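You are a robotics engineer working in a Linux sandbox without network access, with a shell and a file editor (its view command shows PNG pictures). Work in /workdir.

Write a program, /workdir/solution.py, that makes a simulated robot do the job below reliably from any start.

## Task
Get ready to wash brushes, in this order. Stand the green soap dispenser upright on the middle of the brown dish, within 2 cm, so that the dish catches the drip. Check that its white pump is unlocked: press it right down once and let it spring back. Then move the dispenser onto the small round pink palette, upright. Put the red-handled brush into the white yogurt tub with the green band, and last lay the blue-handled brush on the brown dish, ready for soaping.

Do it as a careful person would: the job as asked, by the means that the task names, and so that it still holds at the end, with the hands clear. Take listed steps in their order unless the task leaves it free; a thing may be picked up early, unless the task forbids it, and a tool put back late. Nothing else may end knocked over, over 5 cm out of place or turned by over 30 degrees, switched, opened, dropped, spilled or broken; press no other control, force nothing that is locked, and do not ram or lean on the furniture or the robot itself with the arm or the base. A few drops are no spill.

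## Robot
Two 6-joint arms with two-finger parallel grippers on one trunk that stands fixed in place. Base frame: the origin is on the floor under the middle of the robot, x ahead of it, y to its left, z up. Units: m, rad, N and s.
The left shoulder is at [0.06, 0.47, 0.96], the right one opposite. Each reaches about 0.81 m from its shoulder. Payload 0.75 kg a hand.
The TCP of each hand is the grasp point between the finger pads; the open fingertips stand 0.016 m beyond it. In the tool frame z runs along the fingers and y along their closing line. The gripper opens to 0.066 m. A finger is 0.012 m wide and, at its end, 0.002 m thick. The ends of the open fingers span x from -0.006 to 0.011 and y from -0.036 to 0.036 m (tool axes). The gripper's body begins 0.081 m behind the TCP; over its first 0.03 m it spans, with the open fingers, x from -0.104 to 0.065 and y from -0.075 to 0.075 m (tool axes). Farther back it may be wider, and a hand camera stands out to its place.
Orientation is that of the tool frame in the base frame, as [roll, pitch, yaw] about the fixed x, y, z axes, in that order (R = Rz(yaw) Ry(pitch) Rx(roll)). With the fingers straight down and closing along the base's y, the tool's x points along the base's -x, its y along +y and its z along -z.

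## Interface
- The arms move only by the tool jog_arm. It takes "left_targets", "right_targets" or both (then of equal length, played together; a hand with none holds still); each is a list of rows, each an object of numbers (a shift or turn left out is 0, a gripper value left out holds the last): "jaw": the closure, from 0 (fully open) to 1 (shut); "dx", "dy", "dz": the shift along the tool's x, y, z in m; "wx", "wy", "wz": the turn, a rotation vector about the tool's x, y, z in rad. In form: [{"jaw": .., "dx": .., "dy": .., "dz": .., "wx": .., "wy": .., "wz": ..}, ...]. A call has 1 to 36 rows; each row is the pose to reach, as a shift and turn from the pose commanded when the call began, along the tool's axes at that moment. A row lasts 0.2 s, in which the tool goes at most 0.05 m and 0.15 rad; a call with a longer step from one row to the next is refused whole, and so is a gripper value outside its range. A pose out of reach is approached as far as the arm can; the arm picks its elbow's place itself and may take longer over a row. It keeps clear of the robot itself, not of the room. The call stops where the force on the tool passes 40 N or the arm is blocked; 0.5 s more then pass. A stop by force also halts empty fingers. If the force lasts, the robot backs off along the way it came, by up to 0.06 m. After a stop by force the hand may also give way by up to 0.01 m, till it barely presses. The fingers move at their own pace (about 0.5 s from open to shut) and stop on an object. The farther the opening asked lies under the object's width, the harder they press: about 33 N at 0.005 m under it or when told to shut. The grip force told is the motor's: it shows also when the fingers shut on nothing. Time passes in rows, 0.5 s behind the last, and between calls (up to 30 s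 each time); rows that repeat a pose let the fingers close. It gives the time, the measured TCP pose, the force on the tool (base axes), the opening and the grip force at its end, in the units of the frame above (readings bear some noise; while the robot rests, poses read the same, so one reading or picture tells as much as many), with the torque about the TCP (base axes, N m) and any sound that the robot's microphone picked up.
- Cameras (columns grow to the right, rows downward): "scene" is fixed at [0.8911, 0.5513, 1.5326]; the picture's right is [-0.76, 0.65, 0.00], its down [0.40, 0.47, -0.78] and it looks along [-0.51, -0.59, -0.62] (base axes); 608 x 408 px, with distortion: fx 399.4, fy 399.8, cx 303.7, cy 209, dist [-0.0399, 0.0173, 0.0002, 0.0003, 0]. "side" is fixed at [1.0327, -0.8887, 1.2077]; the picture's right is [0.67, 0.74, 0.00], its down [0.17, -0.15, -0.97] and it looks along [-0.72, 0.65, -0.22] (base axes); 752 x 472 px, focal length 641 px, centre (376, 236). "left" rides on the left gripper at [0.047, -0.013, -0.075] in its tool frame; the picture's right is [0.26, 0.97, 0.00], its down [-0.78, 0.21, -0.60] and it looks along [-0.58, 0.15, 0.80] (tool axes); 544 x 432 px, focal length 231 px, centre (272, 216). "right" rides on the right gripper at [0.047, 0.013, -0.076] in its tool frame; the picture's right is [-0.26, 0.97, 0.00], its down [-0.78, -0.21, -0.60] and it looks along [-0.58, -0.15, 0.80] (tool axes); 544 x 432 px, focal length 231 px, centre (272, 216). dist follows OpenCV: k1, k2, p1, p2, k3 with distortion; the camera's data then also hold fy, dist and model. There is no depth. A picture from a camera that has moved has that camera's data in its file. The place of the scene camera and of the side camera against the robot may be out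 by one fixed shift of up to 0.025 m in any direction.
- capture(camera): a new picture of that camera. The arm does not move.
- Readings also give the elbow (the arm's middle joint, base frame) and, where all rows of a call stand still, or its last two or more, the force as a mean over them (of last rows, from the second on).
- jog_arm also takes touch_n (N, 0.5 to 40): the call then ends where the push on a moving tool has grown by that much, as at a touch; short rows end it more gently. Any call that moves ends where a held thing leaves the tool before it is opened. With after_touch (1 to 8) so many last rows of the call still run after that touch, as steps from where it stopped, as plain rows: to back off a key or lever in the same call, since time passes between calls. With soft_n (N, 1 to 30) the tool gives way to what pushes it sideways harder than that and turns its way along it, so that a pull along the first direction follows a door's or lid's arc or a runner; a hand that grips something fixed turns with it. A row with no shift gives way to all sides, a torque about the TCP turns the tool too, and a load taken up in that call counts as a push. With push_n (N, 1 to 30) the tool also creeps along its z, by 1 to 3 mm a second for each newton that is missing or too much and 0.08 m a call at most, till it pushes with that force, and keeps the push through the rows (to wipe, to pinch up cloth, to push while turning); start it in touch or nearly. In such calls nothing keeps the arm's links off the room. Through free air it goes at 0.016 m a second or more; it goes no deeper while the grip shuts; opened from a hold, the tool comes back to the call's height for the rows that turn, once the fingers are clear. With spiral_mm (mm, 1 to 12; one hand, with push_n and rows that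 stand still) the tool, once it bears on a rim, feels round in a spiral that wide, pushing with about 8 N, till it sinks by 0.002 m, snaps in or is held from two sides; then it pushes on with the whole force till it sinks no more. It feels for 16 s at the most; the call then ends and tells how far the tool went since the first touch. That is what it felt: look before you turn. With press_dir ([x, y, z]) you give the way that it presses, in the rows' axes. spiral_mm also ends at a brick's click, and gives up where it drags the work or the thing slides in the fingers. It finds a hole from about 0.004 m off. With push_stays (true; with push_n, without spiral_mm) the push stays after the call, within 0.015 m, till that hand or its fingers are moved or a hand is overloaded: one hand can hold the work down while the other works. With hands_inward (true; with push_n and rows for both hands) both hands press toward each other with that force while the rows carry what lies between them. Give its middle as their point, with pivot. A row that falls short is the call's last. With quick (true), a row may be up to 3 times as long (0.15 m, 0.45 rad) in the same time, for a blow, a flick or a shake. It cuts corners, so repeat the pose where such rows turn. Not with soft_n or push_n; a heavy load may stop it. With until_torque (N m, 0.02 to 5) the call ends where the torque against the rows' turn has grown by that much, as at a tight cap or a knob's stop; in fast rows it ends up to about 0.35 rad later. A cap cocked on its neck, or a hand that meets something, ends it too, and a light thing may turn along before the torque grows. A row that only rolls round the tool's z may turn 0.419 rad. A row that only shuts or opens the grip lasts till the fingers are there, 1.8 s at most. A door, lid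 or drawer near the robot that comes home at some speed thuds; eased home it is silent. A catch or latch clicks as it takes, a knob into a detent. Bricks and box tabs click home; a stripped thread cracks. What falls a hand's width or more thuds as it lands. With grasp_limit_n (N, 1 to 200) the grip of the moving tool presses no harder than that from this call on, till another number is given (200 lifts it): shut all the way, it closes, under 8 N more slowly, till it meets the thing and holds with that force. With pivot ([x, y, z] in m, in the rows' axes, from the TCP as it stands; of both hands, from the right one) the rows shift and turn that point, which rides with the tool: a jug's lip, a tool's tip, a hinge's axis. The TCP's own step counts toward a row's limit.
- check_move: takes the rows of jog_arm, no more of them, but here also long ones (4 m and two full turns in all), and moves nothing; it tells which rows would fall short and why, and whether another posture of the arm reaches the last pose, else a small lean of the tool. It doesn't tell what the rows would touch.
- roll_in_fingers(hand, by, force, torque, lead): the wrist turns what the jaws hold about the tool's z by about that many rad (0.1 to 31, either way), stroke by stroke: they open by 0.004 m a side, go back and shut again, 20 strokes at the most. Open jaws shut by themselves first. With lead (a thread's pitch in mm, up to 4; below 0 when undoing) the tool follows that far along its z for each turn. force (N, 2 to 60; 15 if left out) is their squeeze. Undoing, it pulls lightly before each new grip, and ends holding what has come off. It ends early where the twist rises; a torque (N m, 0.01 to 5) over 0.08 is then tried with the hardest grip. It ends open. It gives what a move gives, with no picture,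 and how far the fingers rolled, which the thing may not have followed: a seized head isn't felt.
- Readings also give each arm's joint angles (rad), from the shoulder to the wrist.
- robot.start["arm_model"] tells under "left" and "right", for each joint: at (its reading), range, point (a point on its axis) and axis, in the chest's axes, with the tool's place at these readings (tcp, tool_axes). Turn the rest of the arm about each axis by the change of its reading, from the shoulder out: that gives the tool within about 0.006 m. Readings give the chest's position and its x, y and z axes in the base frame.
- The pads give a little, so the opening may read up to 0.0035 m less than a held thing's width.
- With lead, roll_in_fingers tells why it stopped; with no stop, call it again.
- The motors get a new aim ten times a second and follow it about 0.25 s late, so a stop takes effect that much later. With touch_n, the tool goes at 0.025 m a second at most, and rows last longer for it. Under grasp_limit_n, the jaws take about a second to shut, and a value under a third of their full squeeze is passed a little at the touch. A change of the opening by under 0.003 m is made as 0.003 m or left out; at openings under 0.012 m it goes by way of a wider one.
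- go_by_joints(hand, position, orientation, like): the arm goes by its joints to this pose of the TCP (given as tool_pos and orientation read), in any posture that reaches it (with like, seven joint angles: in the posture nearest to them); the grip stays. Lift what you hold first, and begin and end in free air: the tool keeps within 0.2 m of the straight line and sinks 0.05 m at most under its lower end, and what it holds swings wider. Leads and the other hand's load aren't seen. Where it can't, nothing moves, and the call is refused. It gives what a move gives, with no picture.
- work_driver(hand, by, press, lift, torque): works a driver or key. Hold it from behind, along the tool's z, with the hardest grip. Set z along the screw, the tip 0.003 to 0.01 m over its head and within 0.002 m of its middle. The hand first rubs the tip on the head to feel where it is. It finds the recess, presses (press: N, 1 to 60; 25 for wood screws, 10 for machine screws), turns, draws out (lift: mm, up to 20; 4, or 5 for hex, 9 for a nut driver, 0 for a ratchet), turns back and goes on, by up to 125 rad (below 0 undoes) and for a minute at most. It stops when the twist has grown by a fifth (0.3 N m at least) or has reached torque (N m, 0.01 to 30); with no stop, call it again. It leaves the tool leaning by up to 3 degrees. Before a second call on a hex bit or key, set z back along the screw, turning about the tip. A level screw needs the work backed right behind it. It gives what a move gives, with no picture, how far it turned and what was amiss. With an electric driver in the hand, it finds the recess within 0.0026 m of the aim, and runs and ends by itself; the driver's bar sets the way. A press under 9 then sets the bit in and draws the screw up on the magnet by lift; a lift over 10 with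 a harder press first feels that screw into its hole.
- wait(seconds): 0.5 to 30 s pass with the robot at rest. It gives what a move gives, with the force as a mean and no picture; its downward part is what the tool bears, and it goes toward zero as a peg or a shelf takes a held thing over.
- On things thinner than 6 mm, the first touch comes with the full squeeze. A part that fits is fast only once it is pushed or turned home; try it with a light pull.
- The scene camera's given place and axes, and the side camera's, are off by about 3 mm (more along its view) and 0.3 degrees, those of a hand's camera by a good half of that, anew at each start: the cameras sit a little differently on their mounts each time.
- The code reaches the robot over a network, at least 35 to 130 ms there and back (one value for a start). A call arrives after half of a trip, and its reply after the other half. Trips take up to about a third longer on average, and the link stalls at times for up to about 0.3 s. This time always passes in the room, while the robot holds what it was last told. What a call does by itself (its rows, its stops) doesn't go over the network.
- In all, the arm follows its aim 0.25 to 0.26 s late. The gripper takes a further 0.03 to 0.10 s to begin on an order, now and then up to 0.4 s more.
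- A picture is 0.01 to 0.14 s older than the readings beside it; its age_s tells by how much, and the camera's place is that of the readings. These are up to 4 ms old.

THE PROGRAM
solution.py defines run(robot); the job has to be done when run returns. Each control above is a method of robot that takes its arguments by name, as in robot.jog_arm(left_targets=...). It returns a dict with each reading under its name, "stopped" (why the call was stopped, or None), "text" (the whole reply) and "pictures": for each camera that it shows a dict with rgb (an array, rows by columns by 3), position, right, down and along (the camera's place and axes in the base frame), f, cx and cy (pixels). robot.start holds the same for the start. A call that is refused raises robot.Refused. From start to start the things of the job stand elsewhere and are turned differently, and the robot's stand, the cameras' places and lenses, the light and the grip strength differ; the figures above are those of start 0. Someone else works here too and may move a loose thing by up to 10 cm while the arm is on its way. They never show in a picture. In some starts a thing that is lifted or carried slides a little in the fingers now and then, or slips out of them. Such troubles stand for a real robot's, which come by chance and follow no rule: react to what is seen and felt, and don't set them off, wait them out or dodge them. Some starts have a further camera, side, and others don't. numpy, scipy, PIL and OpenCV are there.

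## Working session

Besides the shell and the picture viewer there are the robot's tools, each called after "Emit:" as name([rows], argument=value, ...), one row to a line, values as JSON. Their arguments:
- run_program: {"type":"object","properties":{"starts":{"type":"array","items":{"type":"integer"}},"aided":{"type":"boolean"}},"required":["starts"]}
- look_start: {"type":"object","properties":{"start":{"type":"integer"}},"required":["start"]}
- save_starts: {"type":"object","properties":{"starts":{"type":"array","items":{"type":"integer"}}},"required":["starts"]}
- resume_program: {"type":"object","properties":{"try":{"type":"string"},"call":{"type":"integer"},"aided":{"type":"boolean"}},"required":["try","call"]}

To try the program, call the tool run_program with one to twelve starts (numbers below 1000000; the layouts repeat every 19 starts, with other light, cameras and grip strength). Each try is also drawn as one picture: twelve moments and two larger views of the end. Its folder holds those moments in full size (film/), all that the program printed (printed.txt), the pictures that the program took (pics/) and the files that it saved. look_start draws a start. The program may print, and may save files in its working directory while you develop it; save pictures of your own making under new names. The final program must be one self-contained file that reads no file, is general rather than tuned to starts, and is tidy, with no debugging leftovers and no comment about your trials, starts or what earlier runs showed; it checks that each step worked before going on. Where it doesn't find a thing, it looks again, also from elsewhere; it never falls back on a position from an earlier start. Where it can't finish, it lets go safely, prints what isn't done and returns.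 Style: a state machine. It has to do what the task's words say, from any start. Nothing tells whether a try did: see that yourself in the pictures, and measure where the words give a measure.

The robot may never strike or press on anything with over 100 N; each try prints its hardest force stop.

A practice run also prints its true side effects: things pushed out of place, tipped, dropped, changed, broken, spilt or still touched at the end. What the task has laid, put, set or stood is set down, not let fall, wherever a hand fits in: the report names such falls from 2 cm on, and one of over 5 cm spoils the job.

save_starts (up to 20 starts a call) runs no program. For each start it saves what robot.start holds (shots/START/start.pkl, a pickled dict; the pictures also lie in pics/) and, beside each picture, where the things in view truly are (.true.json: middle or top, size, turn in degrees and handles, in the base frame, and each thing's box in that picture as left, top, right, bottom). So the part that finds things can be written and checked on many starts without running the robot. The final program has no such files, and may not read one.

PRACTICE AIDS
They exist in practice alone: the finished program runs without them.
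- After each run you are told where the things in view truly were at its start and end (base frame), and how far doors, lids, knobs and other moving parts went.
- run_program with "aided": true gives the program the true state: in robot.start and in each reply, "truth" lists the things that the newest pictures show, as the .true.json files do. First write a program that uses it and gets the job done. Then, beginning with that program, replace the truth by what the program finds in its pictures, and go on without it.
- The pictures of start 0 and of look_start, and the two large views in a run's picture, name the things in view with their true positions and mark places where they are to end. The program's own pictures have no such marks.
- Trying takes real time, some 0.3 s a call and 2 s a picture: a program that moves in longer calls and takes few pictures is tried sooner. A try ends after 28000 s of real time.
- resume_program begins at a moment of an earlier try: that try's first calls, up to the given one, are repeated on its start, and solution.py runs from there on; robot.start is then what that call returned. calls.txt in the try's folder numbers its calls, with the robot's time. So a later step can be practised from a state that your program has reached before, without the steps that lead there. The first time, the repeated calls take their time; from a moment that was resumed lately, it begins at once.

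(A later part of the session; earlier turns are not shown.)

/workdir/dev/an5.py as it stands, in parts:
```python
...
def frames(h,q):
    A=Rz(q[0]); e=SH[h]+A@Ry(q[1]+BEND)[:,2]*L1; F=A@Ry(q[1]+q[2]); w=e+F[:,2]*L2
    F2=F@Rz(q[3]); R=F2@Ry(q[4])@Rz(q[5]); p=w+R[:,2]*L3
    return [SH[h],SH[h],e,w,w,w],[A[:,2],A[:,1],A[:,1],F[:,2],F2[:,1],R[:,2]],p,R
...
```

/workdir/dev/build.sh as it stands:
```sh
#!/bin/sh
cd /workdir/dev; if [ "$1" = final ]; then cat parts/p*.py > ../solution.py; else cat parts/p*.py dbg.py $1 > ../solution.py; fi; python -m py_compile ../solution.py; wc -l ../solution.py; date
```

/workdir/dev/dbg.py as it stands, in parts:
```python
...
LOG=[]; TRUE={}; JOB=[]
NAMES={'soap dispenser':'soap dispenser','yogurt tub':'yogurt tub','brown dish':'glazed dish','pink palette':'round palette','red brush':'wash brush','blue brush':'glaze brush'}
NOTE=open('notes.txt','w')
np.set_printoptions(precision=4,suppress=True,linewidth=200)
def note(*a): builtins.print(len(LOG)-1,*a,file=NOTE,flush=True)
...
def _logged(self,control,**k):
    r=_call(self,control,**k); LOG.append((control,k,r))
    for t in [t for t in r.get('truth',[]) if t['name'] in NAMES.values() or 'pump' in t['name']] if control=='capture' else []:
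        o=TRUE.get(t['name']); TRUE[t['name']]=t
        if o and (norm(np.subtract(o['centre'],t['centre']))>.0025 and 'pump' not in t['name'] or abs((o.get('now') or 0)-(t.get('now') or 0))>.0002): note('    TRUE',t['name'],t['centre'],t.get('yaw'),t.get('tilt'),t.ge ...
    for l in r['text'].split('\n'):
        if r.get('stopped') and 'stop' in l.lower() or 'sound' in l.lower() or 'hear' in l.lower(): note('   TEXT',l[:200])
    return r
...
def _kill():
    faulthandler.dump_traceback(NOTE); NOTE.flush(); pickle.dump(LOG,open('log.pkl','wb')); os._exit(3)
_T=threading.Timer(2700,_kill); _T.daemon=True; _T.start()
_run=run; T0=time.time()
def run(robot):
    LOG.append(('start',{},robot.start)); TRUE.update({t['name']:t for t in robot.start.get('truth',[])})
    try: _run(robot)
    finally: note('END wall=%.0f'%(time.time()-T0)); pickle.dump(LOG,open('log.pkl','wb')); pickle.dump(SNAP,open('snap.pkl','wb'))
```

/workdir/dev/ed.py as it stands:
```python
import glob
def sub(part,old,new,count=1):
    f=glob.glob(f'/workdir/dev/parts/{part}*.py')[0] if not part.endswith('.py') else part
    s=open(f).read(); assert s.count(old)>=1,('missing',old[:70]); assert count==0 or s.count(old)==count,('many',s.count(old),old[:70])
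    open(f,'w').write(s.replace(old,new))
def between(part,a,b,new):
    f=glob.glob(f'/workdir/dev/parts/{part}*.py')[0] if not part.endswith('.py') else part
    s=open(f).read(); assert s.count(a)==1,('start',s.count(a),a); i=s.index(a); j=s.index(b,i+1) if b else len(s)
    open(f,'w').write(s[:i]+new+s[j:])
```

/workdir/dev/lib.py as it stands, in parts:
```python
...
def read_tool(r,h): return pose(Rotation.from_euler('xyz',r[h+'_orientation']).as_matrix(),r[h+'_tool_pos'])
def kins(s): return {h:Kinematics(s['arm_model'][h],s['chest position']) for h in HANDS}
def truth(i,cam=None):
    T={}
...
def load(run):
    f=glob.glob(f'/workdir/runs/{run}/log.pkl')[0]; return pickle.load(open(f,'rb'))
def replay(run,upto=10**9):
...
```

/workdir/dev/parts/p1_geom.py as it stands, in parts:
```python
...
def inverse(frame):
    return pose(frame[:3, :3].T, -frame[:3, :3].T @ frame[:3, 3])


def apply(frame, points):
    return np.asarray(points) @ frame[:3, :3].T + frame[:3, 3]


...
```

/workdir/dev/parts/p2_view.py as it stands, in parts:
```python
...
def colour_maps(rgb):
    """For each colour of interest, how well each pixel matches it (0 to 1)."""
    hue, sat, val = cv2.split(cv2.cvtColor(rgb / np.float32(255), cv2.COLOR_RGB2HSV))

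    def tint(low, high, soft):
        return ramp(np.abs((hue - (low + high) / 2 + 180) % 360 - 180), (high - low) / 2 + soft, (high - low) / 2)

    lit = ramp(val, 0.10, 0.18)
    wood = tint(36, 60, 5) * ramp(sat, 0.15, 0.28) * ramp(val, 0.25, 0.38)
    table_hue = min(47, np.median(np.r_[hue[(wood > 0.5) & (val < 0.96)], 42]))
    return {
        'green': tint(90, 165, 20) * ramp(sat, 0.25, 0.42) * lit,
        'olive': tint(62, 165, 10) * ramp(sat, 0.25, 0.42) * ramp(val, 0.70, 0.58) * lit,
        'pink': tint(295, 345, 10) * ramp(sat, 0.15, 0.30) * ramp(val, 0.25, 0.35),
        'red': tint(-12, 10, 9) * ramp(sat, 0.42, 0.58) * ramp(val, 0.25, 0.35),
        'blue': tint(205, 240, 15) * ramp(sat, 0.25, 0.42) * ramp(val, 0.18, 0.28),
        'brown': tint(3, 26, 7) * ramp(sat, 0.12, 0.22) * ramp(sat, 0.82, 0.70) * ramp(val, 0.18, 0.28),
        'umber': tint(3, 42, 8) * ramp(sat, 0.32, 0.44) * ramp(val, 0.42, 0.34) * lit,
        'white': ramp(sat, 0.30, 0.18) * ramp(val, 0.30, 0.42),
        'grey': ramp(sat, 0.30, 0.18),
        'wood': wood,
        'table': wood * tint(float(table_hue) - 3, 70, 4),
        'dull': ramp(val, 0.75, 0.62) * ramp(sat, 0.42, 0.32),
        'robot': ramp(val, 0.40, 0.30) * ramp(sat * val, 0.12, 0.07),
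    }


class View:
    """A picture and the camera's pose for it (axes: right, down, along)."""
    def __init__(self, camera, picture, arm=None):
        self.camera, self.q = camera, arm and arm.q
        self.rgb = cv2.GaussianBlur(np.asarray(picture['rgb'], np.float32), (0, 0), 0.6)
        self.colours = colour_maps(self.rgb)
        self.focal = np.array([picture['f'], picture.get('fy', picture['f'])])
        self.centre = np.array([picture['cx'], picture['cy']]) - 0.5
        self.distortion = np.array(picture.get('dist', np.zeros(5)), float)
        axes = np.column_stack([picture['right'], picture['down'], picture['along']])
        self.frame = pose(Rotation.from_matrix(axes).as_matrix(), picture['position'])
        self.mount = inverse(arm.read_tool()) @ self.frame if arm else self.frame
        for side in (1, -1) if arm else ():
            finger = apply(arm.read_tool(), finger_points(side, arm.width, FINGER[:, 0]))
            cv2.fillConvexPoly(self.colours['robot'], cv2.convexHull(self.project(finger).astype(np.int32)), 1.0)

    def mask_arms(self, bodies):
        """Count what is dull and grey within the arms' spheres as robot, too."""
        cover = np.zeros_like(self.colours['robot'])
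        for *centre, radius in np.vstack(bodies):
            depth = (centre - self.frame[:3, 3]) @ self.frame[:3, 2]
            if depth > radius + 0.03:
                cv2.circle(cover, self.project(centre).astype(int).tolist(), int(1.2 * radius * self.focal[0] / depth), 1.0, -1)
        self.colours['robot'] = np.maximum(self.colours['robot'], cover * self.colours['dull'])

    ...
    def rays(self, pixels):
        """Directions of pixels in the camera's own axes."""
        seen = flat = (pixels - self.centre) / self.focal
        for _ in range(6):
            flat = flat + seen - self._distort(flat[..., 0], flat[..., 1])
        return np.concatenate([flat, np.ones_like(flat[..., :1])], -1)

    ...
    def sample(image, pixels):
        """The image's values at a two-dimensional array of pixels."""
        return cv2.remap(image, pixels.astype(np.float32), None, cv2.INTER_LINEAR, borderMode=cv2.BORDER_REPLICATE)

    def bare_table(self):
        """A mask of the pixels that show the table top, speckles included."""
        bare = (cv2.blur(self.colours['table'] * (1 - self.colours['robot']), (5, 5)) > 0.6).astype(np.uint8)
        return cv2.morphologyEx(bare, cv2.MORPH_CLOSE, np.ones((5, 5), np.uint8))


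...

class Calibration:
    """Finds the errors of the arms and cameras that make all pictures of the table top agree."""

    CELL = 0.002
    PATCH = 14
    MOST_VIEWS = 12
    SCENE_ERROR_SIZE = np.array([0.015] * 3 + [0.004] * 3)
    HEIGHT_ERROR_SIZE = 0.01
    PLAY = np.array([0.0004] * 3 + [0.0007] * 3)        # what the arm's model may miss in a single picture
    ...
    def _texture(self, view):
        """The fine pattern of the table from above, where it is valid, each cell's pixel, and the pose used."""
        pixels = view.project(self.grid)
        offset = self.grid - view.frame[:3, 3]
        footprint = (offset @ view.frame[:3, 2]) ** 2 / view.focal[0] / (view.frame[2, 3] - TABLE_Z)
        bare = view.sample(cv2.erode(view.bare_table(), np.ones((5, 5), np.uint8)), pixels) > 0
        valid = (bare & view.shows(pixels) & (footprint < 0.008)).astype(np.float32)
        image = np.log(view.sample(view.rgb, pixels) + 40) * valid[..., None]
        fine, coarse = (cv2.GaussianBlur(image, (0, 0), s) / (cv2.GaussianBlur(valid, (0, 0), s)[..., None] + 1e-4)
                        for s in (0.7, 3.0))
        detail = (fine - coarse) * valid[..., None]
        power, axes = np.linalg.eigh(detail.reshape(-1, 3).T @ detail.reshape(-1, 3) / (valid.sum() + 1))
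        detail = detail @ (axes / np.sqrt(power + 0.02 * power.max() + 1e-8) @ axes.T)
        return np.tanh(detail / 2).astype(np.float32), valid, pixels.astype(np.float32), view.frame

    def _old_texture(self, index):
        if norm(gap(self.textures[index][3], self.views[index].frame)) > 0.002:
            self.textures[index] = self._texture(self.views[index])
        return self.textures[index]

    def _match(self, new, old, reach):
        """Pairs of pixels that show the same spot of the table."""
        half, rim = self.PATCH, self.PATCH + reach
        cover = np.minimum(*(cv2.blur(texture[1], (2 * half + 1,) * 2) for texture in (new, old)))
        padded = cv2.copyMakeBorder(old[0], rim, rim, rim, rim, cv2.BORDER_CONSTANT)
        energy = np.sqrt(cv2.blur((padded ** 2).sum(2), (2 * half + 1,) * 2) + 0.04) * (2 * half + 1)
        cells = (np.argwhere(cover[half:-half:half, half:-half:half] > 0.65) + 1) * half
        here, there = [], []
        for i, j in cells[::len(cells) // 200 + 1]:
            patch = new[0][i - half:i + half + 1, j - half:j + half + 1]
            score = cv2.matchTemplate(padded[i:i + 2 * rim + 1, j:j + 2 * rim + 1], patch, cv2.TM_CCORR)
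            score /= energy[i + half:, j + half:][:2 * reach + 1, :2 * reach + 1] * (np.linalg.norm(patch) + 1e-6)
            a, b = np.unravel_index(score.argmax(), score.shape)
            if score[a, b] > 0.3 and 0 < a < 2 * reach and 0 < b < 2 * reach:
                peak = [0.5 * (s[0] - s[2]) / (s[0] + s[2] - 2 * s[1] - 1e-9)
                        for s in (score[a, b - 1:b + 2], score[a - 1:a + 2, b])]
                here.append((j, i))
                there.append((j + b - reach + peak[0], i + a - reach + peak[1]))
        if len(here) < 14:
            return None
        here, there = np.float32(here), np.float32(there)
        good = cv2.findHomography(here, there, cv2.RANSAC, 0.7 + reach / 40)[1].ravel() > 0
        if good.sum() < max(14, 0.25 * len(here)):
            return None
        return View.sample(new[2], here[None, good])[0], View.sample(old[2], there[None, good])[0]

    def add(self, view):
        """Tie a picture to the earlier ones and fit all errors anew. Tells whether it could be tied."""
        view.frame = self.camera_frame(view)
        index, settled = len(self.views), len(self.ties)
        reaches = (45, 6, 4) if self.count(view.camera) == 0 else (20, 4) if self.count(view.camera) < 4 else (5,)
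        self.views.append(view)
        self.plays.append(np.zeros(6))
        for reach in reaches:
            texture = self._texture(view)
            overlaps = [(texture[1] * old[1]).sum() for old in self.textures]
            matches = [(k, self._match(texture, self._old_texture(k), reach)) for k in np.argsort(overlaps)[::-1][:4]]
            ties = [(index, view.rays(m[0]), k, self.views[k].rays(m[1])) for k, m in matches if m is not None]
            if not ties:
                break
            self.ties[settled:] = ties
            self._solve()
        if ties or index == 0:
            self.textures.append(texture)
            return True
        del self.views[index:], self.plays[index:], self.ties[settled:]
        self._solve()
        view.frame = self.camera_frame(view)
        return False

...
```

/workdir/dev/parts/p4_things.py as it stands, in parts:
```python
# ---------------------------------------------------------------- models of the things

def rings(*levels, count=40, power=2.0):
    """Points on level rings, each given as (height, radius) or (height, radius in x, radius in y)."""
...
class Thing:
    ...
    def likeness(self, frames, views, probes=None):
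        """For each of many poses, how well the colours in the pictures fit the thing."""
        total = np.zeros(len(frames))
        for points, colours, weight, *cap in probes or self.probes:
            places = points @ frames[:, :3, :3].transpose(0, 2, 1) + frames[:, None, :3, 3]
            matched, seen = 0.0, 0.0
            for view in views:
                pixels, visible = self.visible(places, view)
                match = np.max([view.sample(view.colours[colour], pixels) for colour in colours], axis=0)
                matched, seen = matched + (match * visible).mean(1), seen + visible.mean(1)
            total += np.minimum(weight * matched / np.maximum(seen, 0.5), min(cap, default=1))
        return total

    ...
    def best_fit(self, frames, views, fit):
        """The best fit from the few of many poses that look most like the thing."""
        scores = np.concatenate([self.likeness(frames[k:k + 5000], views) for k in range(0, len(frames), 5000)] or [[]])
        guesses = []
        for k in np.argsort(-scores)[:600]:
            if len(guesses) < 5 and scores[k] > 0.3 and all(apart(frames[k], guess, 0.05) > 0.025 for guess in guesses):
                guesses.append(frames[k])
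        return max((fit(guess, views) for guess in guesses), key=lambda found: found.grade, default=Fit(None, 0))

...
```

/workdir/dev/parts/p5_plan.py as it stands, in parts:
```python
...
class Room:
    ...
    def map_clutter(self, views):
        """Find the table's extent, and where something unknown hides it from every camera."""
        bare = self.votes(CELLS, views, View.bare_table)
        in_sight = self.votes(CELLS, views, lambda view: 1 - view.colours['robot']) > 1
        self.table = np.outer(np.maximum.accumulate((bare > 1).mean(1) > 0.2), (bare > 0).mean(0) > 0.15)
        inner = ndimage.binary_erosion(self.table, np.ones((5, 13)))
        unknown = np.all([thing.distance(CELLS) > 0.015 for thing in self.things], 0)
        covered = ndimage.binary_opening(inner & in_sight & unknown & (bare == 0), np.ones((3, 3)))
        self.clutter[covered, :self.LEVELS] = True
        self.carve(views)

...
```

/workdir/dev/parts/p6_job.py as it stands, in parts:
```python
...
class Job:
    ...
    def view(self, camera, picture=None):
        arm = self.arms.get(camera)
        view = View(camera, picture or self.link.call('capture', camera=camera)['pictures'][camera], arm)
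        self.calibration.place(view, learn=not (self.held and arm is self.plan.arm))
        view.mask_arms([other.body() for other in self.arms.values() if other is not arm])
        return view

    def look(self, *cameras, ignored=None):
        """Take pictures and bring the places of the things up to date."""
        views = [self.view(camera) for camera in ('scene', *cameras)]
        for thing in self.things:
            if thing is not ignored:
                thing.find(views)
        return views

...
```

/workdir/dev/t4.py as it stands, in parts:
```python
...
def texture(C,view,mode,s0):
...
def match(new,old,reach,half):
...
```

Emit:
run_program(starts=[37,20,21,22,23,24,25,26,27,28], aided=true)

```text
start 37: the program ran to its end; ended at 344 s after 164 calls; force stops 0; side effects: none; picture: runs/014_start37/film.png
truly, at the start (base frame, m): soap dispenser middle [0.664, -0.161, 0.848], turned 90.0 degrees; glazed dish middle [0.537, -0.031, 0.793], turned 175.0 degrees; soap dispenser pump middle [0.664, -0.171, 0.938], slid to -0.0 (shut 0.0, open 0.013); round palette middle [0.355, -0.094, 0.786], turned -68.0 degrees; wash brush middle [0.498, 0.258, 0.786], turned -90.0 degrees; yogurt tub middle [0.633, 0.161, 0.844], turned 0.0 degrees; glaze brush middle [0.44, 0.216, 0.786], turned -93.0 degrees; string spool middle [0.36, 0.45, 0.818], turned 90.0 degrees
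truly, at the end (base frame, m): soap dispenser middle [0.355, -0.093, 0.861], turned 90.0 degrees; glazed dish middle [0.537, -0.031, 0.793], turned 175.0 degrees; soap dispenser pump middle [0.355, -0.102, 0.95], slid to -0.0 (shut 0.0, open 0.013); round palette middle [0.355, -0.094, 0.786], turned -68.0 degrees; wash brush middle [0.626, 0.139, 0.877], turned 70.0 degrees; yogurt tub middle [0.633, 0.161, 0.844], turned 0.0 degrees; glaze brush middle [0.537, -0.031, 0.811], turned -64.0 degrees; string spool middle [0.36, 0.45, 0.818], turned 90.0 degrees; twine offcut middle [0.46, 0.454, 0.782]
truly, parts that move: soap dispenser pump slides from 0 (shut) to 13 (open) mm: -0 at the start, -0 to 13 on the way, -0 at the end; stickered laptop lid turns from 0 (shut) to 135 (open) degrees: 107 at the start, 107 to 107 on the way, 107 at the end
100 Setback: the red brush has moved.

start 20: the simulator could not run this start; take another

start 21: the simulator could not run this start; take another

start 22: the simulator could not run this start; take another

start 23: the program ran to its end; ended at 371 s after 171 calls; force stops 0; side effects: none; picture: runs/014_start23/film.png
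truly, at the start (base frame, m): soap dispenser middle [0.672, -0.128, 0.848], turned 90.0 degrees; glazed dish middle [0.519, -0.017, 0.793], turned -93.0 degrees; soap dispenser pump middle [0.672, -0.138, 0.938], slid to -0.0 (shut 0.0, open 0.013); round palette middle [0.531, -0.188, 0.786], turned 15.0 degrees; wash brush middle [0.468, 0.243, 0.786], turned 96.0 degrees; yogurt tub middle [0.568, 0.133, 0.844], turned 88.0 degrees; glaze brush middle [0.423, 0.026, 0.786], turned -90.0 degrees
truly, at the end (base frame, m): soap dispenser middle [0.531, -0.188, 0.861], turned 75.0 degrees; glazed dish middle [0.519, -0.017, 0.793], turned -93.0 degrees; soap dispenser pump middle [0.528, -0.197, 0.95], slid to -0.0 (shut 0.0, open 0.013); round palette middle [0.531, -0.188, 0.786], turned 15.0 degrees; wash brush middle [0.568, 0.108, 0.878], turned 90.0 degrees; yogurt tub middle [0.568, 0.133, 0.844], turned 87.0 degrees; glaze brush middle [0.521, -0.016, 0.811], turned -46.0 degrees; string spool middle [0.36, 0.45, 0.818], turned 90.0 degrees; twine offcut middle [0.46, 0.454, 0.782]; card set middle [0.64, 0.388, 0.819], turned 108.0 degrees; card set middle [0.645, 0.386, 0.822], turned 120.0 degrees; card set middle [0.649, 0.387, 0.825], turned 112.0 degrees; card set middle [0.655, 0.383, 0.828], turned 117.0 degrees
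truly, parts that move: soap dispenser pump slides from 0 (shut) to 13 (open) mm: -0 at the start, -0 to 13 on the way, -0 at the end; stickered laptop lid turns from 0 (shut) to 135 (open) degrees: 107 at the start, 107 to 107 on the way, 107 at the end

start 24: the simulator could not run this start; take another

start 25: the simulator could not run this start; take another

start 26: the simulator could not run this start; take another

start 27: the program ran to its end; ended at 388 s after 195 calls; force stops 0; side effects: none; picture: runs/014_start27/film.png
truly, at the start (base frame, m): soap dispenser middle [0.531, -0.179, 0.848], turned 90.0 degrees; glazed dish middle [0.424, 0.045, 0.793], turned 2.0 degrees; soap dispenser pump middle [0.531, -0.189, 0.938], slid to -0.0 (shut 0.0, open 0.013); round palette middle [0.384, -0.182, 0.786], turned 132.0 degrees; wash brush middle [0.475, 0.249, 0.786], turned -73.0 degrees; yogurt tub middle [0.624, 0.197, 0.844], turned 157.0 degrees; glaze brush middle [0.377, 0.231, 0.786], turned -88.0 degrees
truly, at the end (base frame, m): soap dispenser middle [0.384, -0.181, 0.861], turned 93.0 degrees; glazed dish middle [0.408, -0.044, 0.793], turned 3.0 degrees; soap dispenser pump middle [0.385, -0.191, 0.95], slid to -0.0 (shut 0.0, open 0.013); round palette middle [0.384, -0.182, 0.786], turned 132.0 degrees; wash brush middle [0.625, 0.222, 0.878], turned -89.0 degrees; yogurt tub middle [0.625, 0.197, 0.844], turned 157.0 degrees; glaze brush middle [0.409, -0.043, 0.811], turned -74.0 degrees; string spool middle [0.36, 0.5, 0.818], turned 90.0 degrees
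truly, parts that move: soap dispenser pump slides from 0 (shut) to 13 (open) mm: -0 at the start, -0 to 13 on the way, -0 at the end; stickered laptop lid turns from 0 (shut) to 135 (open) degrees: 107 at the start, 107 to 107 on the way, 107 at the end
105 Setback: stopped in row 12 (left hand): the held thing left the tool; the commanded pose is now the measured one.

start 28: the program ran to its end; ended at 334 s after 166 calls; force stops 0; side effects: none; picture: runs/014_start28/film.png
truly, at the start (base frame, m): soap dispenser middle [0.515, -0.184, 0.848], turned 90.0 degrees; glazed dish middle [0.465, -0.016, 0.793], turned 91.0 degrees; soap dispenser pump middle [0.515, -0.194, 0.938], slid to -0.0 (shut 0.0, open 0.013); round palette middle [0.391, -0.213, 0.786], turned 4.0 degrees; wash brush middle [0.498, 0.24, 0.786], turned -84.0 degrees; yogurt tub middle [0.611, 0.118, 0.844], turned 14.0 degrees; glaze brush middle [0.358, 0.194, 0.786], turned 125.0 degrees
truly, at the end (base frame, m): soap dispenser middle [0.388, -0.216, 0.861], turned 87.0 degrees; glazed dish middle [0.465, -0.016, 0.793], turned 90.0 degrees; soap dispenser pump middle [0.387, -0.226, 0.95], slid to -0.0 (shut 0.0, open 0.013); round palette middle [0.389, -0.217, 0.786], turned 2.0 degrees; wash brush middle [0.611, 0.143, 0.878], turned -90.0 degrees; yogurt tub middle [0.611, 0.118, 0.844], turned 14.0 degrees; glaze brush middle [0.465, -0.015, 0.811], turned -24.0 degrees; string spool middle [0.36, 0.45, 0.818], turned 90.0 degrees; twine offcut middle [0.46, 0.454, 0.782]; card set middle [0.64, 0.388, 0.819], turned 108.0 degrees; card set middle [0.645, 0.386, 0.822], turned 120.0 degrees; card set middle [0.649, 0.387, 0.825], turned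 112.0 degrees; card set middle [0.655, 0.382, 0.828], turned 117.0 degrees
truly, parts that move: soap dispenser pump slides from 0 (shut) to 13 (open) mm: -0 at the start, -0 to 13 on the way, -0 at the end; stickered laptop lid turns from 0 (shut) to 135 (open) degrees: 107 at the start, 107 to 107 on the way, 107 at the end
```

```bash
cd /workdir; df -h . /tmp | cat; free -m; ps aux --sort=-%mem | head -4 | cut -c1-150; du -sh runs dev/data; for s in 20 21 22 24 25 26; do echo "== $s"; ls -la runs/014_start$s 2>&1 | tail -n +4 | head -8; tail -2 runs/014_start$s/notes.txt 2>/dev/null | cut -c1-160; done; cd dev; python sm.py 014
```

```text
Filesystem      Size  Used Avail Use% Mounted on
/dev/vda        252G  5.0G   77G   7% /
/dev/vda        252G  5.0G   77G   7% /
               total        used        free      shared  buff/cache   available
Mem:            3984         346        3466          13         395        3637
Swap:              0           0           0
USER       PID %CPU %MEM    VSZ   RSS TTY      STAT START   TIME COMMAND
root         1  0.2  0.3  66712 14392 ?        S<Ll 08:00   2:35 /process_api --firecracker-init --addr 0.0.0.0:2024 --max-ws-buffer-size 32768 --bloc
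agent    20786  0.0  0.1   7112  4220 ?        R    23:52   0:00 ps aux --sort=-%mem
2.4G	runs
997M	dev/data
== 20
drwxr-xr-x  2 agent agent  4096 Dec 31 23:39 .link
-rw-r--r--  1 agent agent  9922 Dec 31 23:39 notes.txt
drwxr-xr-x  2 agent agent  4096 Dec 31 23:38 pics
-rw-r--r--  1 agent agent     0 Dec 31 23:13 printed.txt
-rw-r--r--  1 agent agent 94185 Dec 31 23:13 solution.py
72   find soap dispenser 0.67  (616.4 -29.3 855.5) yaw -43 tilt 0.0 err (-0.6 -2.3 0.5) tyaw 135.0 ttilt 0
73     grip r 0.0288 27.7 (616.9 -28.8 912.3) [ 0.8   1.1   0.98 -2.01  0.61  2.24]
== 21
drwxr-xr-x  2 agent agent  4096 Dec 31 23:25 .link
-rw-r--r--  1 agent agent  4253 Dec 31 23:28 notes.txt
drwxr-xr-x  2 agent agent  4096 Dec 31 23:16 pics
-rw-r--r--  1 agent agent     0 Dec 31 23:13 printed.txt
-rw-r--r--  1 agent agent 94185 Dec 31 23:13 solution.py
34     move r (591.0 -112.6 920.0) miss (0.4 1.5 -1.4 -2.0 -0.1 2.7) F [-6.6, -6.0, -1.6] load 3.0 w 0.0281
35     move r (589.9 -112.5 920.1) miss (-0.7 1.7 -1.3 0.6 3.4 4.4) F [16.2, 15.7, -10.9] load 3.0 w 0.0281
== 22
drwxr-xr-x  2 agent agent  4096 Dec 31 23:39 .link
-rw-r--r--  1 agent agent 11931 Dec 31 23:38 notes.txt
drwxr-xr-x  2 agent agent  4096 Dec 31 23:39 pics
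-rw-r--r--  1 agent agent     0 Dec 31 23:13 printed.txt
-rw-r--r--  1 agent agent 94185 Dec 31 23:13 solution.py
86     grip r 0.066 0.1 (376.0 -183.3 912.2) [ 1.21  0.6   1.85 -1.47  1.23  2.36]
87     move r (312.9 -166.3 937.2) miss (0.0 -0.2 0.2 5.2 0.4 -3.4) F [0.8, -1.5, -9.3] load 0.0 w 0.066
== 24
drwxr-xr-x  2 agent agent  4096 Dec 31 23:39 .link
-rw-r--r--  1 agent agent  9262 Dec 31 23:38 notes.txt
drwxr-xr-x  2 agent agent  4096 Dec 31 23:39 pics
-rw-r--r--  1 agent agent     0 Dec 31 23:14 printed.txt
-rw-r--r--  1 agent agent 94185 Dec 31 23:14 solution.py
69     move r (309.2 -244.8 1066.6) miss (1.0 -1.2 1.7 -1.9 -6.1 2.4) F [10.3, 6.3, 5.6] load 0.0 w 0.0656
70     move l (531.8 58.6 936.0) miss (-0.6 0.9 0.4 -1.9 4.3 3.6) F [3.5, -2.6, 4.8] load 0.0 w 0.0659
== 25
drwxr-xr-x  2 agent agent  4096 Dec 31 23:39 .link
-rw-r--r--  1 agent agent 10677 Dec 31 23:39 notes.txt
drwxr-xr-x  2 agent agent  4096 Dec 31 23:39 pics
-rw-r--r--  1 agent agent     0 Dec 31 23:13 printed.txt
-rw-r--r--  1 agent agent 94185 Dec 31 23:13 solution.py
79 STATE AIM t=180 cpu=149 wall=1503
80     TRUE soap dispenser [0.366, -0.214, 0.879] 91.0 0 [0.811, 0.948] None
== 26
drwxr-xr-x  2 agent agent  4096 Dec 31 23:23 .link
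-rw-r--r--  1 agent agent  5246 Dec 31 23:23 notes.txt
drwxr-xr-x  2 agent agent  4096 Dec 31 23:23 pics
-rw-r--r--  1 agent agent     0 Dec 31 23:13 printed.txt
-rw-r--r--  1 agent agent 94185 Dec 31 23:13 solution.py
38     move r (576.3 22.6 910.5) miss (0.5 1.2 4.6 0.2 -12.6 4.1) F [-14.3, -14.2, 7.1] load 0.0 w 0.0279
39     TRUE soap dispenser [0.574, 0.021, 0.855] 120.0 2 [0.785, 0.925] None
014_start20 Rtcas|Rp|Rt 2.24] so0.65 yo0.78 br0.96 pi0.79 re1.14 bl1.00
014_start21 Rtcas 0.0281 so0.72 yo1.07 br1.14 pi0.92 re1.09 bl1.03
014_start22 Rtcas|Rp|Rtcas 0.066 so0.73 yo0.83 br0.85 pi0.98 re1.10 bl0.98
014_start23 Rtcas|Rp|Rtcas|LtcasLtcas|Ltcas|k wall=2209 so0.72 yo0.76 br0.89 pi0.72 re0.70 bl0.93
    115:red~0.00 146:redERR14@0.89
014_start24 Rtcas|Lp|Lt 0.0659 so0.77 yo0.69 br0.92 pi0.96 re1.05 bl1.05
    25:soap~0.61
014_start25 Rtcas|Rp|Rtca None so0.74 yo0.88 br1.08 pi0.95 re1.03 bl0.62
    30:red~0.45 41:blue~0.61 46:blue~0.32 68:blueERR8@0.62 72:blue~0.58
014_start26 RtRtcas None so0.69 yo0.80 br0.97 pi1.05 re0.86 bl0.92
    21:blueERR23@0.94 25:blueERR18@0.92
014_start27 Rtcas|Lp|Rtcas|LtcR?LtcasLtLtcas|Ltcas|k wall=2295 so0.73 yo0.76 br0.83 pi0.82 re0.68 bl0.98
    136:red~0.00 195:redERR8@0.80
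    105 PRINT Setback: stopped in row 12 (left hand): the held thing left the tool; the commanded pose is now the measured one.
014_start28 Rtcas|Lp|RtcaRtcas|Ltcas|Ltcas|k wall=2180 so0.73 yo0.72 br0.83 pi0.72 re0.94 bl0.81
    87:pink~0.50
014_start37 Rtcas|Rp|Rtcas|LtR?Ltcas|Ltcas|k wall=2148 so0.73 yo0.71 br0.93 pi0.86 re0.71 bl0.89
    21:red~0.00 30:red~0.54 30:blue~0.54 47:blueERR10@1.14 67:redERR7@1.10 71:brownERR7@0.94 164:redERR8@0.79 164:redERR11@0.91
    100 PRINT Setback: the red brush has moved.
```

```bash
cd /workdir/dev; grep -n "colours\[\|bare_table\|\.rgb" parts/p[456]*.py; cat > x.py <<'E'
from ed import *
sub('p2','how well each pixel matches it (0 to 1)."""','how well each pixel matches it (0 to 255)."""')
sub('p2',"""    return {
        'green'""","""    maps = {
        'green'""")
sub('p2',"""0.12, 0.07),
    }
""","""0.12, 0.07),
    }
    return {colour: cv2.convertScaleAbs(match, alpha=255) for colour, match in maps.items()}
""")
sub('p2',"astype(np.int32)), 1.0)","astype(np.int32)), 255)\n        self.bare = self._bare_table()")
between('p2',"    def bare_table(self):","\n\n# ------",'''    def match(self, colour, pixels):
        """How well pixels match a colour, from 0 to 1."""
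        return self.sample(self.colours[colour], pixels) / np.float32(255)

    def _bare_table(self):
        """A mask of the pixels that show the table top, speckles included."""
        bare = cv2.blur(np.minimum(self.colours['table'], ~self.colours['robot']), (5, 5)) > 0.6 * 255
        return cv2.morphologyEx(bare.astype(np.uint8), cv2.MORPH_CLOSE, np.ones((5, 5), np.uint8))

    def archive(self):
        """Keep only what the calibration needs."""
        self.rgb, self.colours = cv2.convertScaleAbs(self.rgb), None
''')
sub('p2',"/ depth), 1.0, -1)","/ depth), 1, -1)")
sub('p2',"view.bare_table()","view.bare")
sub('p2',"where it is valid, each cell's pixel, and the pose used.","where it is valid, and the picture as it was placed for that.")
sub('p2',"np.log(view.sample(view.rgb, pixels) + 40)","np.log(view.sample(view.rgb + np.float32(40), pixels))")
sub('p2',"return np.tanh(detail / 2).astype(np.float32), valid, pixels.astype(np.float32), view.frame","return Texture(np.tanh(detail / 2).astype(np.float16), valid > 0, copy.copy(view))")
sub('p2',"self.textures[index][3]","self.textures[index].view.frame")
sub('p2',"cv2.blur(texture[1], (2","cv2.blur(np.float32(texture.valid), (2")
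sub('p2',"copyMakeBorder(old[0],","copyMakeBorder(np.float32(old.detail),")
sub('p2',"patch = new[0][i - half:i + half + 1, j - half:j + half + 1]","patch = np.float32(new.detail[i - half:i + half + 1, j - half:j + half + 1])")
sub('p2',"return View.sample(new[2], here[None, good])[0], View.sample(old[2], there[None, good])[0]",
 "return [self._rays(texture.frame, cells[good]) for texture, cells in ((new, here), (old, there))]")
sub('p2',"copy.copy(view))","view.frame)"); sub('p2',"self.textures[index].view.frame","self.textures[index].frame")
sub('p2',"and the picture as it was placed for that.","and the camera's pose that was used.")
sub('p2','''    def _match(self, new, old, reach):
        """Pairs of pixels that show''','''    def _rays(self, frame, cells):
        """Directions of cells of a texture in the camera's own axes."""
        local = apply(inverse(frame), self.grid[0, 0] + np.c_[cells[:, ::-1] * self.CELL, np.zeros(len(cells))])
        return local / local[:, 2:]

    def _match(self, new, old, reach):
        """Pairs of rays that meet''')
sub('p2',"(texture[1] * old[1]).sum()","(texture.valid & old.valid).sum()")
sub('p2',"ties = [(index, view.rays(m[0]), k, self.views[k].rays(m[1])) for k, m in matches if m is not None]","ties = [(index, rays[0], k, rays[1]) for k, rays in matches if rays]")
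sub('p2',"class Calibration:","Texture = collections.namedtuple('Texture', 'detail valid frame')\n\n\nclass Calibration:")
import re
s=open('parts/p4_things.py').read(); s=re.sub(r"view\.sample\(view\.colours\[([^\]]+)\], ",r"view.match(\1, ",s).replace("k + 5000","k + 2000").replace("len(frames), 5000","len(frames), 2000"); open('parts/p4_things.py','w').write(s)
sub('p5',"View.bare_table","lambda view: view.bare",0)
sub('p5',"lambda view: 1 - view.colours['robot']","lambda view: np.uint8(view.colours['robot'] < 128)")
sub('p6',"""        views = [self.view(camera) for camera in ('scene', *cameras)]
""","""        for view in self.calibration.views:
            view.archive()
        views = [self.view(camera) for camera in ('scene', *cameras)]
""")
# the debug log keeps pictures on disk, not in memory
sub('dbg.py',"LOG.append((control,k,r))","LOG.append(0); pickle.dump((control,k,r),STREAM); STREAM.flush()")
sub('dbg.py',"LOG.append(('start',{},robot.start))","LOG.append(0); pickle.dump(('start',{},robot.start),STREAM)")
sub('dbg.py',"NOTE=open('notes.txt','w')","NOTE=open('notes.txt','w'); STREAM=open('log.pkl','wb')")
sub('dbg.py',"pickle.dump(LOG,open('log.pkl','wb')); ","",0)
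sub('dbg.py',"note('END wall=%.0f'%(time.time()-T0))","note('END wall=%.0f,%dMB'%(time.time()-T0,__import__('resource').getrusage(0).ru_maxrss//1024))")
sub('lib.py',"; return pickle.load(open(f,'rb'))","""; f=open(f,'rb'); L=[]
    with contextlib.suppress(EOFError):
        while True: L.append(pickle.load(f))
    return L[0] if isinstance(L[0],list) else L""")
E
python x.py; python t_mem.py 014_start28
```

```text
parts/p4_things.py:51:    profile = view.sample(view.rgb, line)
parts/p4_things.py:55:        mine = [view.sample(view.colours[colour], line[owner == k]) for colour in parts[k][1]]
parts/p4_things.py:65:    robot = view.sample(view.colours['robot'], line)
parts/p4_things.py:138:        return pixels, (view.shows(pixels) & ~self.hidden(points, view)) * (1 - view.sample(view.colours['robot'], pixels))
parts/p4_things.py:152:                match = np.max([view.sample(view.colours[colour], pixels) for colour in colours], axis=0)
parts/p4_things.py:419:        votes = sum((view.sample(view.colours[self.colour], pixels) - 0.4) * visible for view, (pixels, visible) in zip(views, sights))
parts/p5_plan.py:22:        bare = self.votes(CELLS, views, View.bare_table)
parts/p5_plan.py:23:        in_sight = self.votes(CELLS, views, lambda view: 1 - view.colours['robot']) > 1
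parts/p5_plan.py:36:            self.clutter[covered, :self.LEVELS] &= np.cumsum(self.votes(columns, views, View.bare_table), axis=1) == 0
imports 81
views 208 214 8
soap dispenser 208 214 9 [ 0.5131 -0.1837  0.78  ]
yogurt tub 200 251 11 [0.6088 0.1169 0.78  ]
brown dish 201 262 13 [ 0.4632 -0.0163  0.78  ]
pink palette 205 262 14 [ 0.3896 -0.2132  0.78  ]
red brush 205 262 17 [0.4957 0.238  0.786 ]
blue brush 205 262 23 [0.3555 0.1934 0.786 ]
clutter 211 262
plan 212 262 25
end 349 408 25 58 [-0.0168  0.0014 -0.0027  0.0513  0.0486 -0.0638]
```

```bash
cd /workdir/dev; cat > x.py <<'E'
from ed import *
sub('p4',"""        total = np.zeros(len(frames))
""","""        if len(frames) > 2000:
            return np.concatenate([self.likeness(half, views, probes) for half in np.array_split(frames, 2)])
        total = np.zeros(len(frames))
""")
sub('p4',"np.concatenate([self.likeness(frames[k:k + 2000], views) for k in range(0, len(frames), 2000)] or [[]])","self.likeness(frames, views) if len(frames) else np.zeros(0)")
sub('t_mem.py',"        V=[]; first=False","        V=[]; first=False; [v.archive() for v in J.calibration.views]")
sub('dbg.py',"Timer(2700","Timer(9000")
E
python x.py; python t_mem.py 014_start28 | tail -3; rm -rf /tmp/rep_*; python mkset.py 014; ./build.sh
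```

```text
clutter 208 223
plan 208 223 24
end 227 227 25 57 [-0.0168  0.0012 -0.0021  0.0513  0.0486 -0.0638]
014_start23 31 
014_start27 35 
014_start28 30 
014_start37 30 
1858 ../solution.py
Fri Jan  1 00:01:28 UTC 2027
```

Emit:
run_program(starts=[20,21,22,24,25,26,29,30], aided=true)

```text
start 20: the program ran to its end; ended at 232 s after 148 calls; force stops 0; side effects: none; picture: runs/015_start20/film.png
truly, at the start (base frame, m): soap dispenser middle [0.538, -0.275, 0.848], turned 90.0 degrees; glazed dish middle [0.616, -0.027, 0.793], turned -104.0 degrees; soap dispenser pump middle [0.538, -0.285, 0.938], slid to -0.0 (shut 0.0, open 0.013); round palette middle [0.463, -0.106, 0.786], turned 168.0 degrees; wash brush middle [0.45, 0.271, 0.786], turned -60.0 degrees; yogurt tub middle [0.615, 0.201, 0.844], turned 21.0 degrees; glaze brush middle [0.331, 0.099, 0.786], turned 85.0 degrees; string spool middle [0.36, 0.45, 0.818], turned 90.0 degrees
truly, at the end (base frame, m): soap dispenser middle [0.464, -0.107, 0.861], turned 120.0 degrees; glazed dish middle [0.616, -0.027, 0.793], turned -104.0 degrees; soap dispenser pump middle [0.469, -0.115, 0.95], slid to -0.0 (shut 0.0, open 0.013); round palette middle [0.463, -0.106, 0.786], turned 169.0 degrees; wash brush middle [0.627, 0.216, 0.871], turned -120.0 degrees; yogurt tub middle [0.615, 0.201, 0.844], turned 21.0 degrees; glaze brush middle [0.618, -0.026, 0.811], turned 71.0 degrees; string spool middle [0.36, 0.45, 0.818], turned 90.0 degrees; twine offcut middle [0.46, 0.454, 0.782]; card set middle [0.64, 0.388, 0.819], turned 108.0 degrees; card set middle [0.645, 0.386, 0.822], turned 120.0 degrees; card set middle [0.649, 0.387, 0.825], turned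 112.0 degrees; card set middle [0.655, 0.382, 0.828], turned 117.0 degrees; card set middle [0.638, 0.393, 0.816], turned 116.0 degrees; paperback book middle [0.643, 0.364, 0.797], turned 110.0 degrees
truly, parts that move: soap dispenser pump slides from 0 (shut) to 13 (open) mm: -0 at the start, -0 to 13 on the way, -0 at the end; stickered laptop lid turns from 0 (shut) to 135 (open) degrees: 107 at the start, 107 to 107 on the way, 107 at the end

start 21: the program ran to its end; ended at 222 s after 146 calls; force stops 0; side effects: none; picture: runs/015_start21/film.png
truly, at the start (base frame, m): soap dispenser middle [0.574, -0.322, 0.848], turned 90.0 degrees; glazed dish middle [0.591, -0.112, 0.793], turned 96.0 degrees; soap dispenser pump middle [0.574, -0.332, 0.938], slid to -0.0 (shut 0.0, open 0.013); round palette middle [0.405, -0.243, 0.786], turned 27.0 degrees; wash brush middle [0.474, 0.263, 0.786], turned -175.0 degrees; yogurt tub middle [0.628, 0.094, 0.844], turned 48.0 degrees; glaze brush middle [0.393, 0.1, 0.786], turned 74.0 degrees
truly, at the end (base frame, m): soap dispenser middle [0.406, -0.245, 0.861], turned 90.0 degrees; glazed dish middle [0.591, -0.112, 0.793], turned 96.0 degrees; soap dispenser pump middle [0.406, -0.255, 0.95], slid to -0.0 (shut 0.0, open 0.013); round palette middle [0.405, -0.243, 0.786], turned 27.0 degrees; wash brush middle [0.648, 0.112, 0.878], turned -133.0 degrees; yogurt tub middle [0.628, 0.094, 0.844], turned 48.0 degrees; glaze brush middle [0.595, -0.11, 0.811], turned 30.0 degrees; string spool middle [0.41, 0.4, 0.818], turned 90.0 degrees; twine offcut middle [0.51, 0.404, 0.782]
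truly, parts that move: soap dispenser pump slides from 0 (shut) to 13 (open) mm: -0 at the start, -0 to 13 on the way, -0 at the end; stickered laptop lid turns from 0 (shut) to 135 (open) degrees: 107 at the start, 107 to 107 on the way, 107 at the end

start 22: the program ran to its end; ended at 338 s after 191 calls; force stops 0; side effects: none; picture: runs/015_start22/film.png
truly, at the start (base frame, m): soap dispenser middle [0.507, -0.294, 0.848], turned 90.0 degrees; glazed dish middle [0.61, -0.093, 0.793], turned -52.0 degrees; soap dispenser pump middle [0.507, -0.304, 0.938], slid to -0.0 (shut 0.0, open 0.013); round palette middle [0.376, -0.183, 0.786], turned 47.0 degrees; wash brush middle [0.545, 0.247, 0.786], turned -175.0 degrees; yogurt tub middle [0.645, 0.103, 0.844], turned -175.0 degrees; glaze brush middle [0.37, 0.25, 0.786], turned -115.0 degrees
truly, at the end (base frame, m): soap dispenser middle [0.377, -0.183, 0.861], turned 105.0 degrees; glazed dish middle [0.61, -0.093, 0.793], turned -53.0 degrees; soap dispenser pump middle [0.38, -0.192, 0.95], slid to -0.0 (shut 0.0, open 0.013); round palette middle [0.376, -0.183, 0.786], turned 47.0 degrees; wash brush middle [0.645, 0.128, 0.878], turned -90.0 degrees; yogurt tub middle [0.645, 0.103, 0.844], turned -175.0 degrees; glaze brush middle [0.612, -0.093, 0.811], turned -119.0 degrees; string spool middle [0.36, 0.45, 0.818], turned 90.0 degrees; twine offcut middle [0.46, 0.454, 0.782]; card set middle [0.64, 0.388, 0.819], turned 108.0 degrees; card set middle [0.645, 0.386, 0.822], turned 120.0 degrees; card set middle [0.649, 0.387, 0.825], turned 112.0 degrees; card set middle [0.655, 0.382, 0.828], turned 117.0 degrees; card set middle [0.638, 0.393, 0.816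], turned 116.0 degrees; paperback book middle [0.643, 0.364, 0.797], turned 110.0 degrees
truly, parts that move: soap dispenser pump slides from 0 (shut) to 13 (open) mm: -0 at the start, -0 to 13 on the way, -0 at the end; stickered laptop lid turns from 0 (shut) to 135 (open) degrees: 107 at the start, 107 to 107 on the way, 107 at the end

start 24: the program ran to its end; ended at 268 s after 173 calls; force stops 0; side effects: none; picture: runs/015_start24/film.png
truly, at the start (base frame, m): soap dispenser middle [0.64, -0.223, 0.848], turned 90.0 degrees; glazed dish middle [0.597, 0.041, 0.793], turned 9.0 degrees; soap dispenser pump middle [0.64, -0.233, 0.938], slid to -0.0 (shut 0.0, open 0.013); round palette middle [0.431, -0.13, 0.786], turned 159.0 degrees; wash brush middle [0.422, 0.333, 0.786], turned -8.0 degrees; yogurt tub middle [0.597, 0.21, 0.844], turned 92.0 degrees; glaze brush middle [0.358, 0.143, 0.786], turned 122.0 degrees
truly, at the end (base frame, m): soap dispenser middle [0.427, -0.133, 0.861], turned 120.0 degrees; glazed dish middle [0.597, 0.041, 0.793], turned 9.0 degrees; soap dispenser pump middle [0.431, -0.142, 0.95], slid to -0.0 (shut 0.0, open 0.013); round palette middle [0.431, -0.13, 0.786], turned 159.0 degrees; wash brush middle [0.59, 0.193, 0.871], turned 72.0 degrees; yogurt tub middle [0.597, 0.21, 0.844], turned 92.0 degrees; glaze brush middle [0.597, 0.041, 0.811], turned -30.0 degrees; string spool middle [0.36, 0.5, 0.818], turned 90.0 degrees
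truly, parts that move: soap dispenser pump slides from 0 (shut) to 13 (open) mm: -0 at the start, -0 to 13 on the way, -0 at the end; stickered laptop lid turns from 0 (shut) to 135 (open) degrees: 107 at the start, 107 to 107 on the way, 107 at the end

start 25: the program ran to its end; ended at 241 s after 149 calls; force stops 0; side effects: none; picture: runs/015_start25/film.png
truly, at the start (base frame, m): soap dispenser middle [0.478, -0.219, 0.848], turned 90.0 degrees; glazed dish middle [0.605, -0.046, 0.793], turned 19.0 degrees; soap dispenser pump middle [0.478, -0.229, 0.938], slid to -0.0 (shut 0.0, open 0.013); round palette middle [0.364, -0.216, 0.786], turned -98.0 degrees; wash brush middle [0.474, 0.157, 0.786], turned 88.0 degrees; yogurt tub middle [0.643, 0.163, 0.844], turned 91.0 degrees; glaze brush middle [0.331, 0.194, 0.786], turned -108.0 degrees
truly, at the end (base frame, m): soap dispenser middle [0.365, -0.214, 0.861], turned 91.0 degrees; glazed dish middle [0.605, -0.046, 0.793], turned 19.0 degrees; soap dispenser pump middle [0.365, -0.224, 0.95], slid to -0.0 (shut 0.0, open 0.013); round palette middle [0.364, -0.216, 0.786], turned -98.0 degrees; wash brush middle [0.643, 0.138, 0.877], turned 90.0 degrees; yogurt tub middle [0.644, 0.163, 0.844], turned 90.0 degrees; glaze brush middle [0.605, -0.045, 0.811], turned -48.0 degrees; string spool middle [0.36, 0.45, 0.818], turned 90.0 degrees; twine offcut middle [0.46, 0.454, 0.782]; card set middle [0.64, 0.388, 0.819], turned 108.0 degrees; card set middle [0.645, 0.386, 0.822], turned 120.0 degrees; card set middle [0.649, 0.387, 0.825], turned 112.0 degrees; card set middle [0.655, 0.382, 0.828], turned 117.0 degrees
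truly, parts that move: soap dispenser pump slides from 0 (shut) to 13 (open) mm: -0 at the start, -0 to 13 on the way, -0 at the end; stickered laptop lid turns from 0 (shut) to 135 (open) degrees: 107 at the start, 107 to 107 on the way, 107 at the end

start 26: the program ran to its end; ended at 279 s after 177 calls; force stops 0; side effects: none; picture: runs/015_start26/film.png
truly, at the start (base frame, m): soap dispenser middle [0.56, -0.147, 0.848], turned 90.0 degrees; glazed dish middle [0.571, 0.02, 0.793], turned 12.0 degrees; soap dispenser pump middle [0.56, -0.157, 0.938], slid to -0.0 (shut 0.0, open 0.013); round palette middle [0.446, -0.199, 0.786], turned -100.0 degrees; wash brush middle [0.439, 0.251, 0.786], turned 84.0 degrees; yogurt tub middle [0.612, 0.206, 0.844], turned 44.0 degrees; glaze brush middle [0.349, 0.251, 0.786], turned -107.0 degrees; string spool middle [0.36, 0.5, 0.818], turned 90.0 degrees
truly, at the end (base frame, m): soap dispenser middle [0.447, -0.197, 0.861], turned 76.0 degrees; glazed dish middle [0.571, 0.02, 0.793], turned 12.0 degrees; soap dispenser pump middle [0.445, -0.206, 0.95], slid to -0.0 (shut 0.0, open 0.013); round palette middle [0.446, -0.199, 0.786], turned -100.0 degrees; wash brush middle [0.631, 0.204, 0.871], turned 179.0 degrees; yogurt tub middle [0.613, 0.206, 0.844], turned 44.0 degrees; glaze brush middle [0.572, 0.019, 0.811], turned -30.0 degrees; string spool middle [0.36, 0.5, 0.818], turned 90.0 degrees
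truly, parts that move: soap dispenser pump slides from 0 (shut) to 13 (open) mm: -0 at the start, -0 to 13 on the way, -0 at the end; stickered laptop lid turns from 0 (shut) to 135 (open) degrees: 107 at the start, 107 to 107 on the way, 107 at the end
139 Setback: the fingers missed the blue brush.

start 29: the program ran to its end; ended at 288 s after 173 calls; force stops 0; side effects: none; picture: runs/015_start29/film.png
truly, at the start (base frame, m): soap dispenser middle [0.452, -0.18, 0.848], turned 90.0 degrees; glazed dish middle [0.589, 0.004, 0.793], turned -157.0 degrees; soap dispenser pump middle [0.452, -0.19, 0.938], slid to -0.0 (shut 0.0, open 0.013); round palette middle [0.351, -0.018, 0.786], turned 144.0 degrees; wash brush middle [0.458, 0.255, 0.786], turned 108.0 degrees; yogurt tub middle [0.598, 0.233, 0.844], turned 166.0 degrees; glaze brush middle [0.332, 0.253, 0.786], turned -100.0 degrees; string spool middle [0.36, 0.5, 0.818], turned 90.0 degrees
truly, at the end (base frame, m): soap dispenser middle [0.352, -0.019, 0.861], turned 76.0 degrees; glazed dish middle [0.589, 0.004, 0.793], turned -157.0 degrees; soap dispenser pump middle [0.349, -0.028, 0.95], slid to -0.0 (shut 0.0, open 0.013); round palette middle [0.351, -0.018, 0.786], turned 144.0 degrees; wash brush middle [0.607, 0.217, 0.871], turned 113.0 degrees; yogurt tub middle [0.598, 0.234, 0.844], turned 166.0 degrees; glaze brush middle [0.59, 0.004, 0.811], turned -41.0 degrees; string spool middle [0.36, 0.5, 0.818], turned 90.0 degrees
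truly, parts that move: soap dispenser pump slides from 0 (shut) to 13 (open) mm: -0 at the start, -0 to 13 on the way, -0 at the end; stickered laptop lid turns from 0 (shut) to 135 (open) degrees: 107 at the start, 107 to 107 on the way, 107 at the end

start 30: the program ran to its end; ended at 252 s after 154 calls; force stops 0; side effects: none; picture: runs/015_start30/film.png
truly, at the start (base frame, m): soap dispenser middle [0.621, -0.06, 0.848], turned 90.0 degrees; glazed dish middle [0.485, -0.01, 0.793], turned -1.0 degrees; soap dispenser pump middle [0.621, -0.07, 0.938], slid to -0.0 (shut 0.0, open 0.013); round palette middle [0.516, -0.183, 0.786], turned 76.0 degrees; wash brush middle [0.481, 0.258, 0.786], turned 114.0 degrees; yogurt tub middle [0.631, 0.186, 0.844], turned -4.0 degrees; glaze brush middle [0.366, 0.105, 0.786], turned 80.0 degrees
truly, at the end (base frame, m): soap dispenser middle [0.513, -0.186, 0.861], turned 76.0 degrees; glazed dish middle [0.485, -0.01, 0.793], turned -1.0 degrees; soap dispenser pump middle [0.511, -0.196, 0.95], slid to -0.0 (shut 0.0, open 0.013); round palette middle [0.516, -0.183, 0.786], turned 76.0 degrees; wash brush middle [0.652, 0.184, 0.871], turned 176.0 degrees; yogurt tub middle [0.633, 0.186, 0.844], turned -4.0 degrees; glaze brush middle [0.484, -0.009, 0.811], turned 50.0 degrees; string spool middle [0.36, 0.45, 0.818], turned 90.0 degrees; twine offcut middle [0.46, 0.454, 0.782]; card set middle [0.64, 0.388, 0.819], turned 108.0 degrees; card set middle [0.645, 0.386, 0.822], turned 120.0 degrees; card set middle [0.649, 0.387, 0.825], turned 112.0 degrees; card set middle [0.655, 0.382, 0.828], turned 117.0 degrees
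truly, parts that move: soap dispenser pump slides from 0 (shut) to 13 (open) mm: -0 at the start, -0 to 13 on the way, -0 at the end; stickered laptop lid turns from 0 (shut) to 135 (open) degrees: 107 at the start, 107 to 107 on the way, 107 at the end
```

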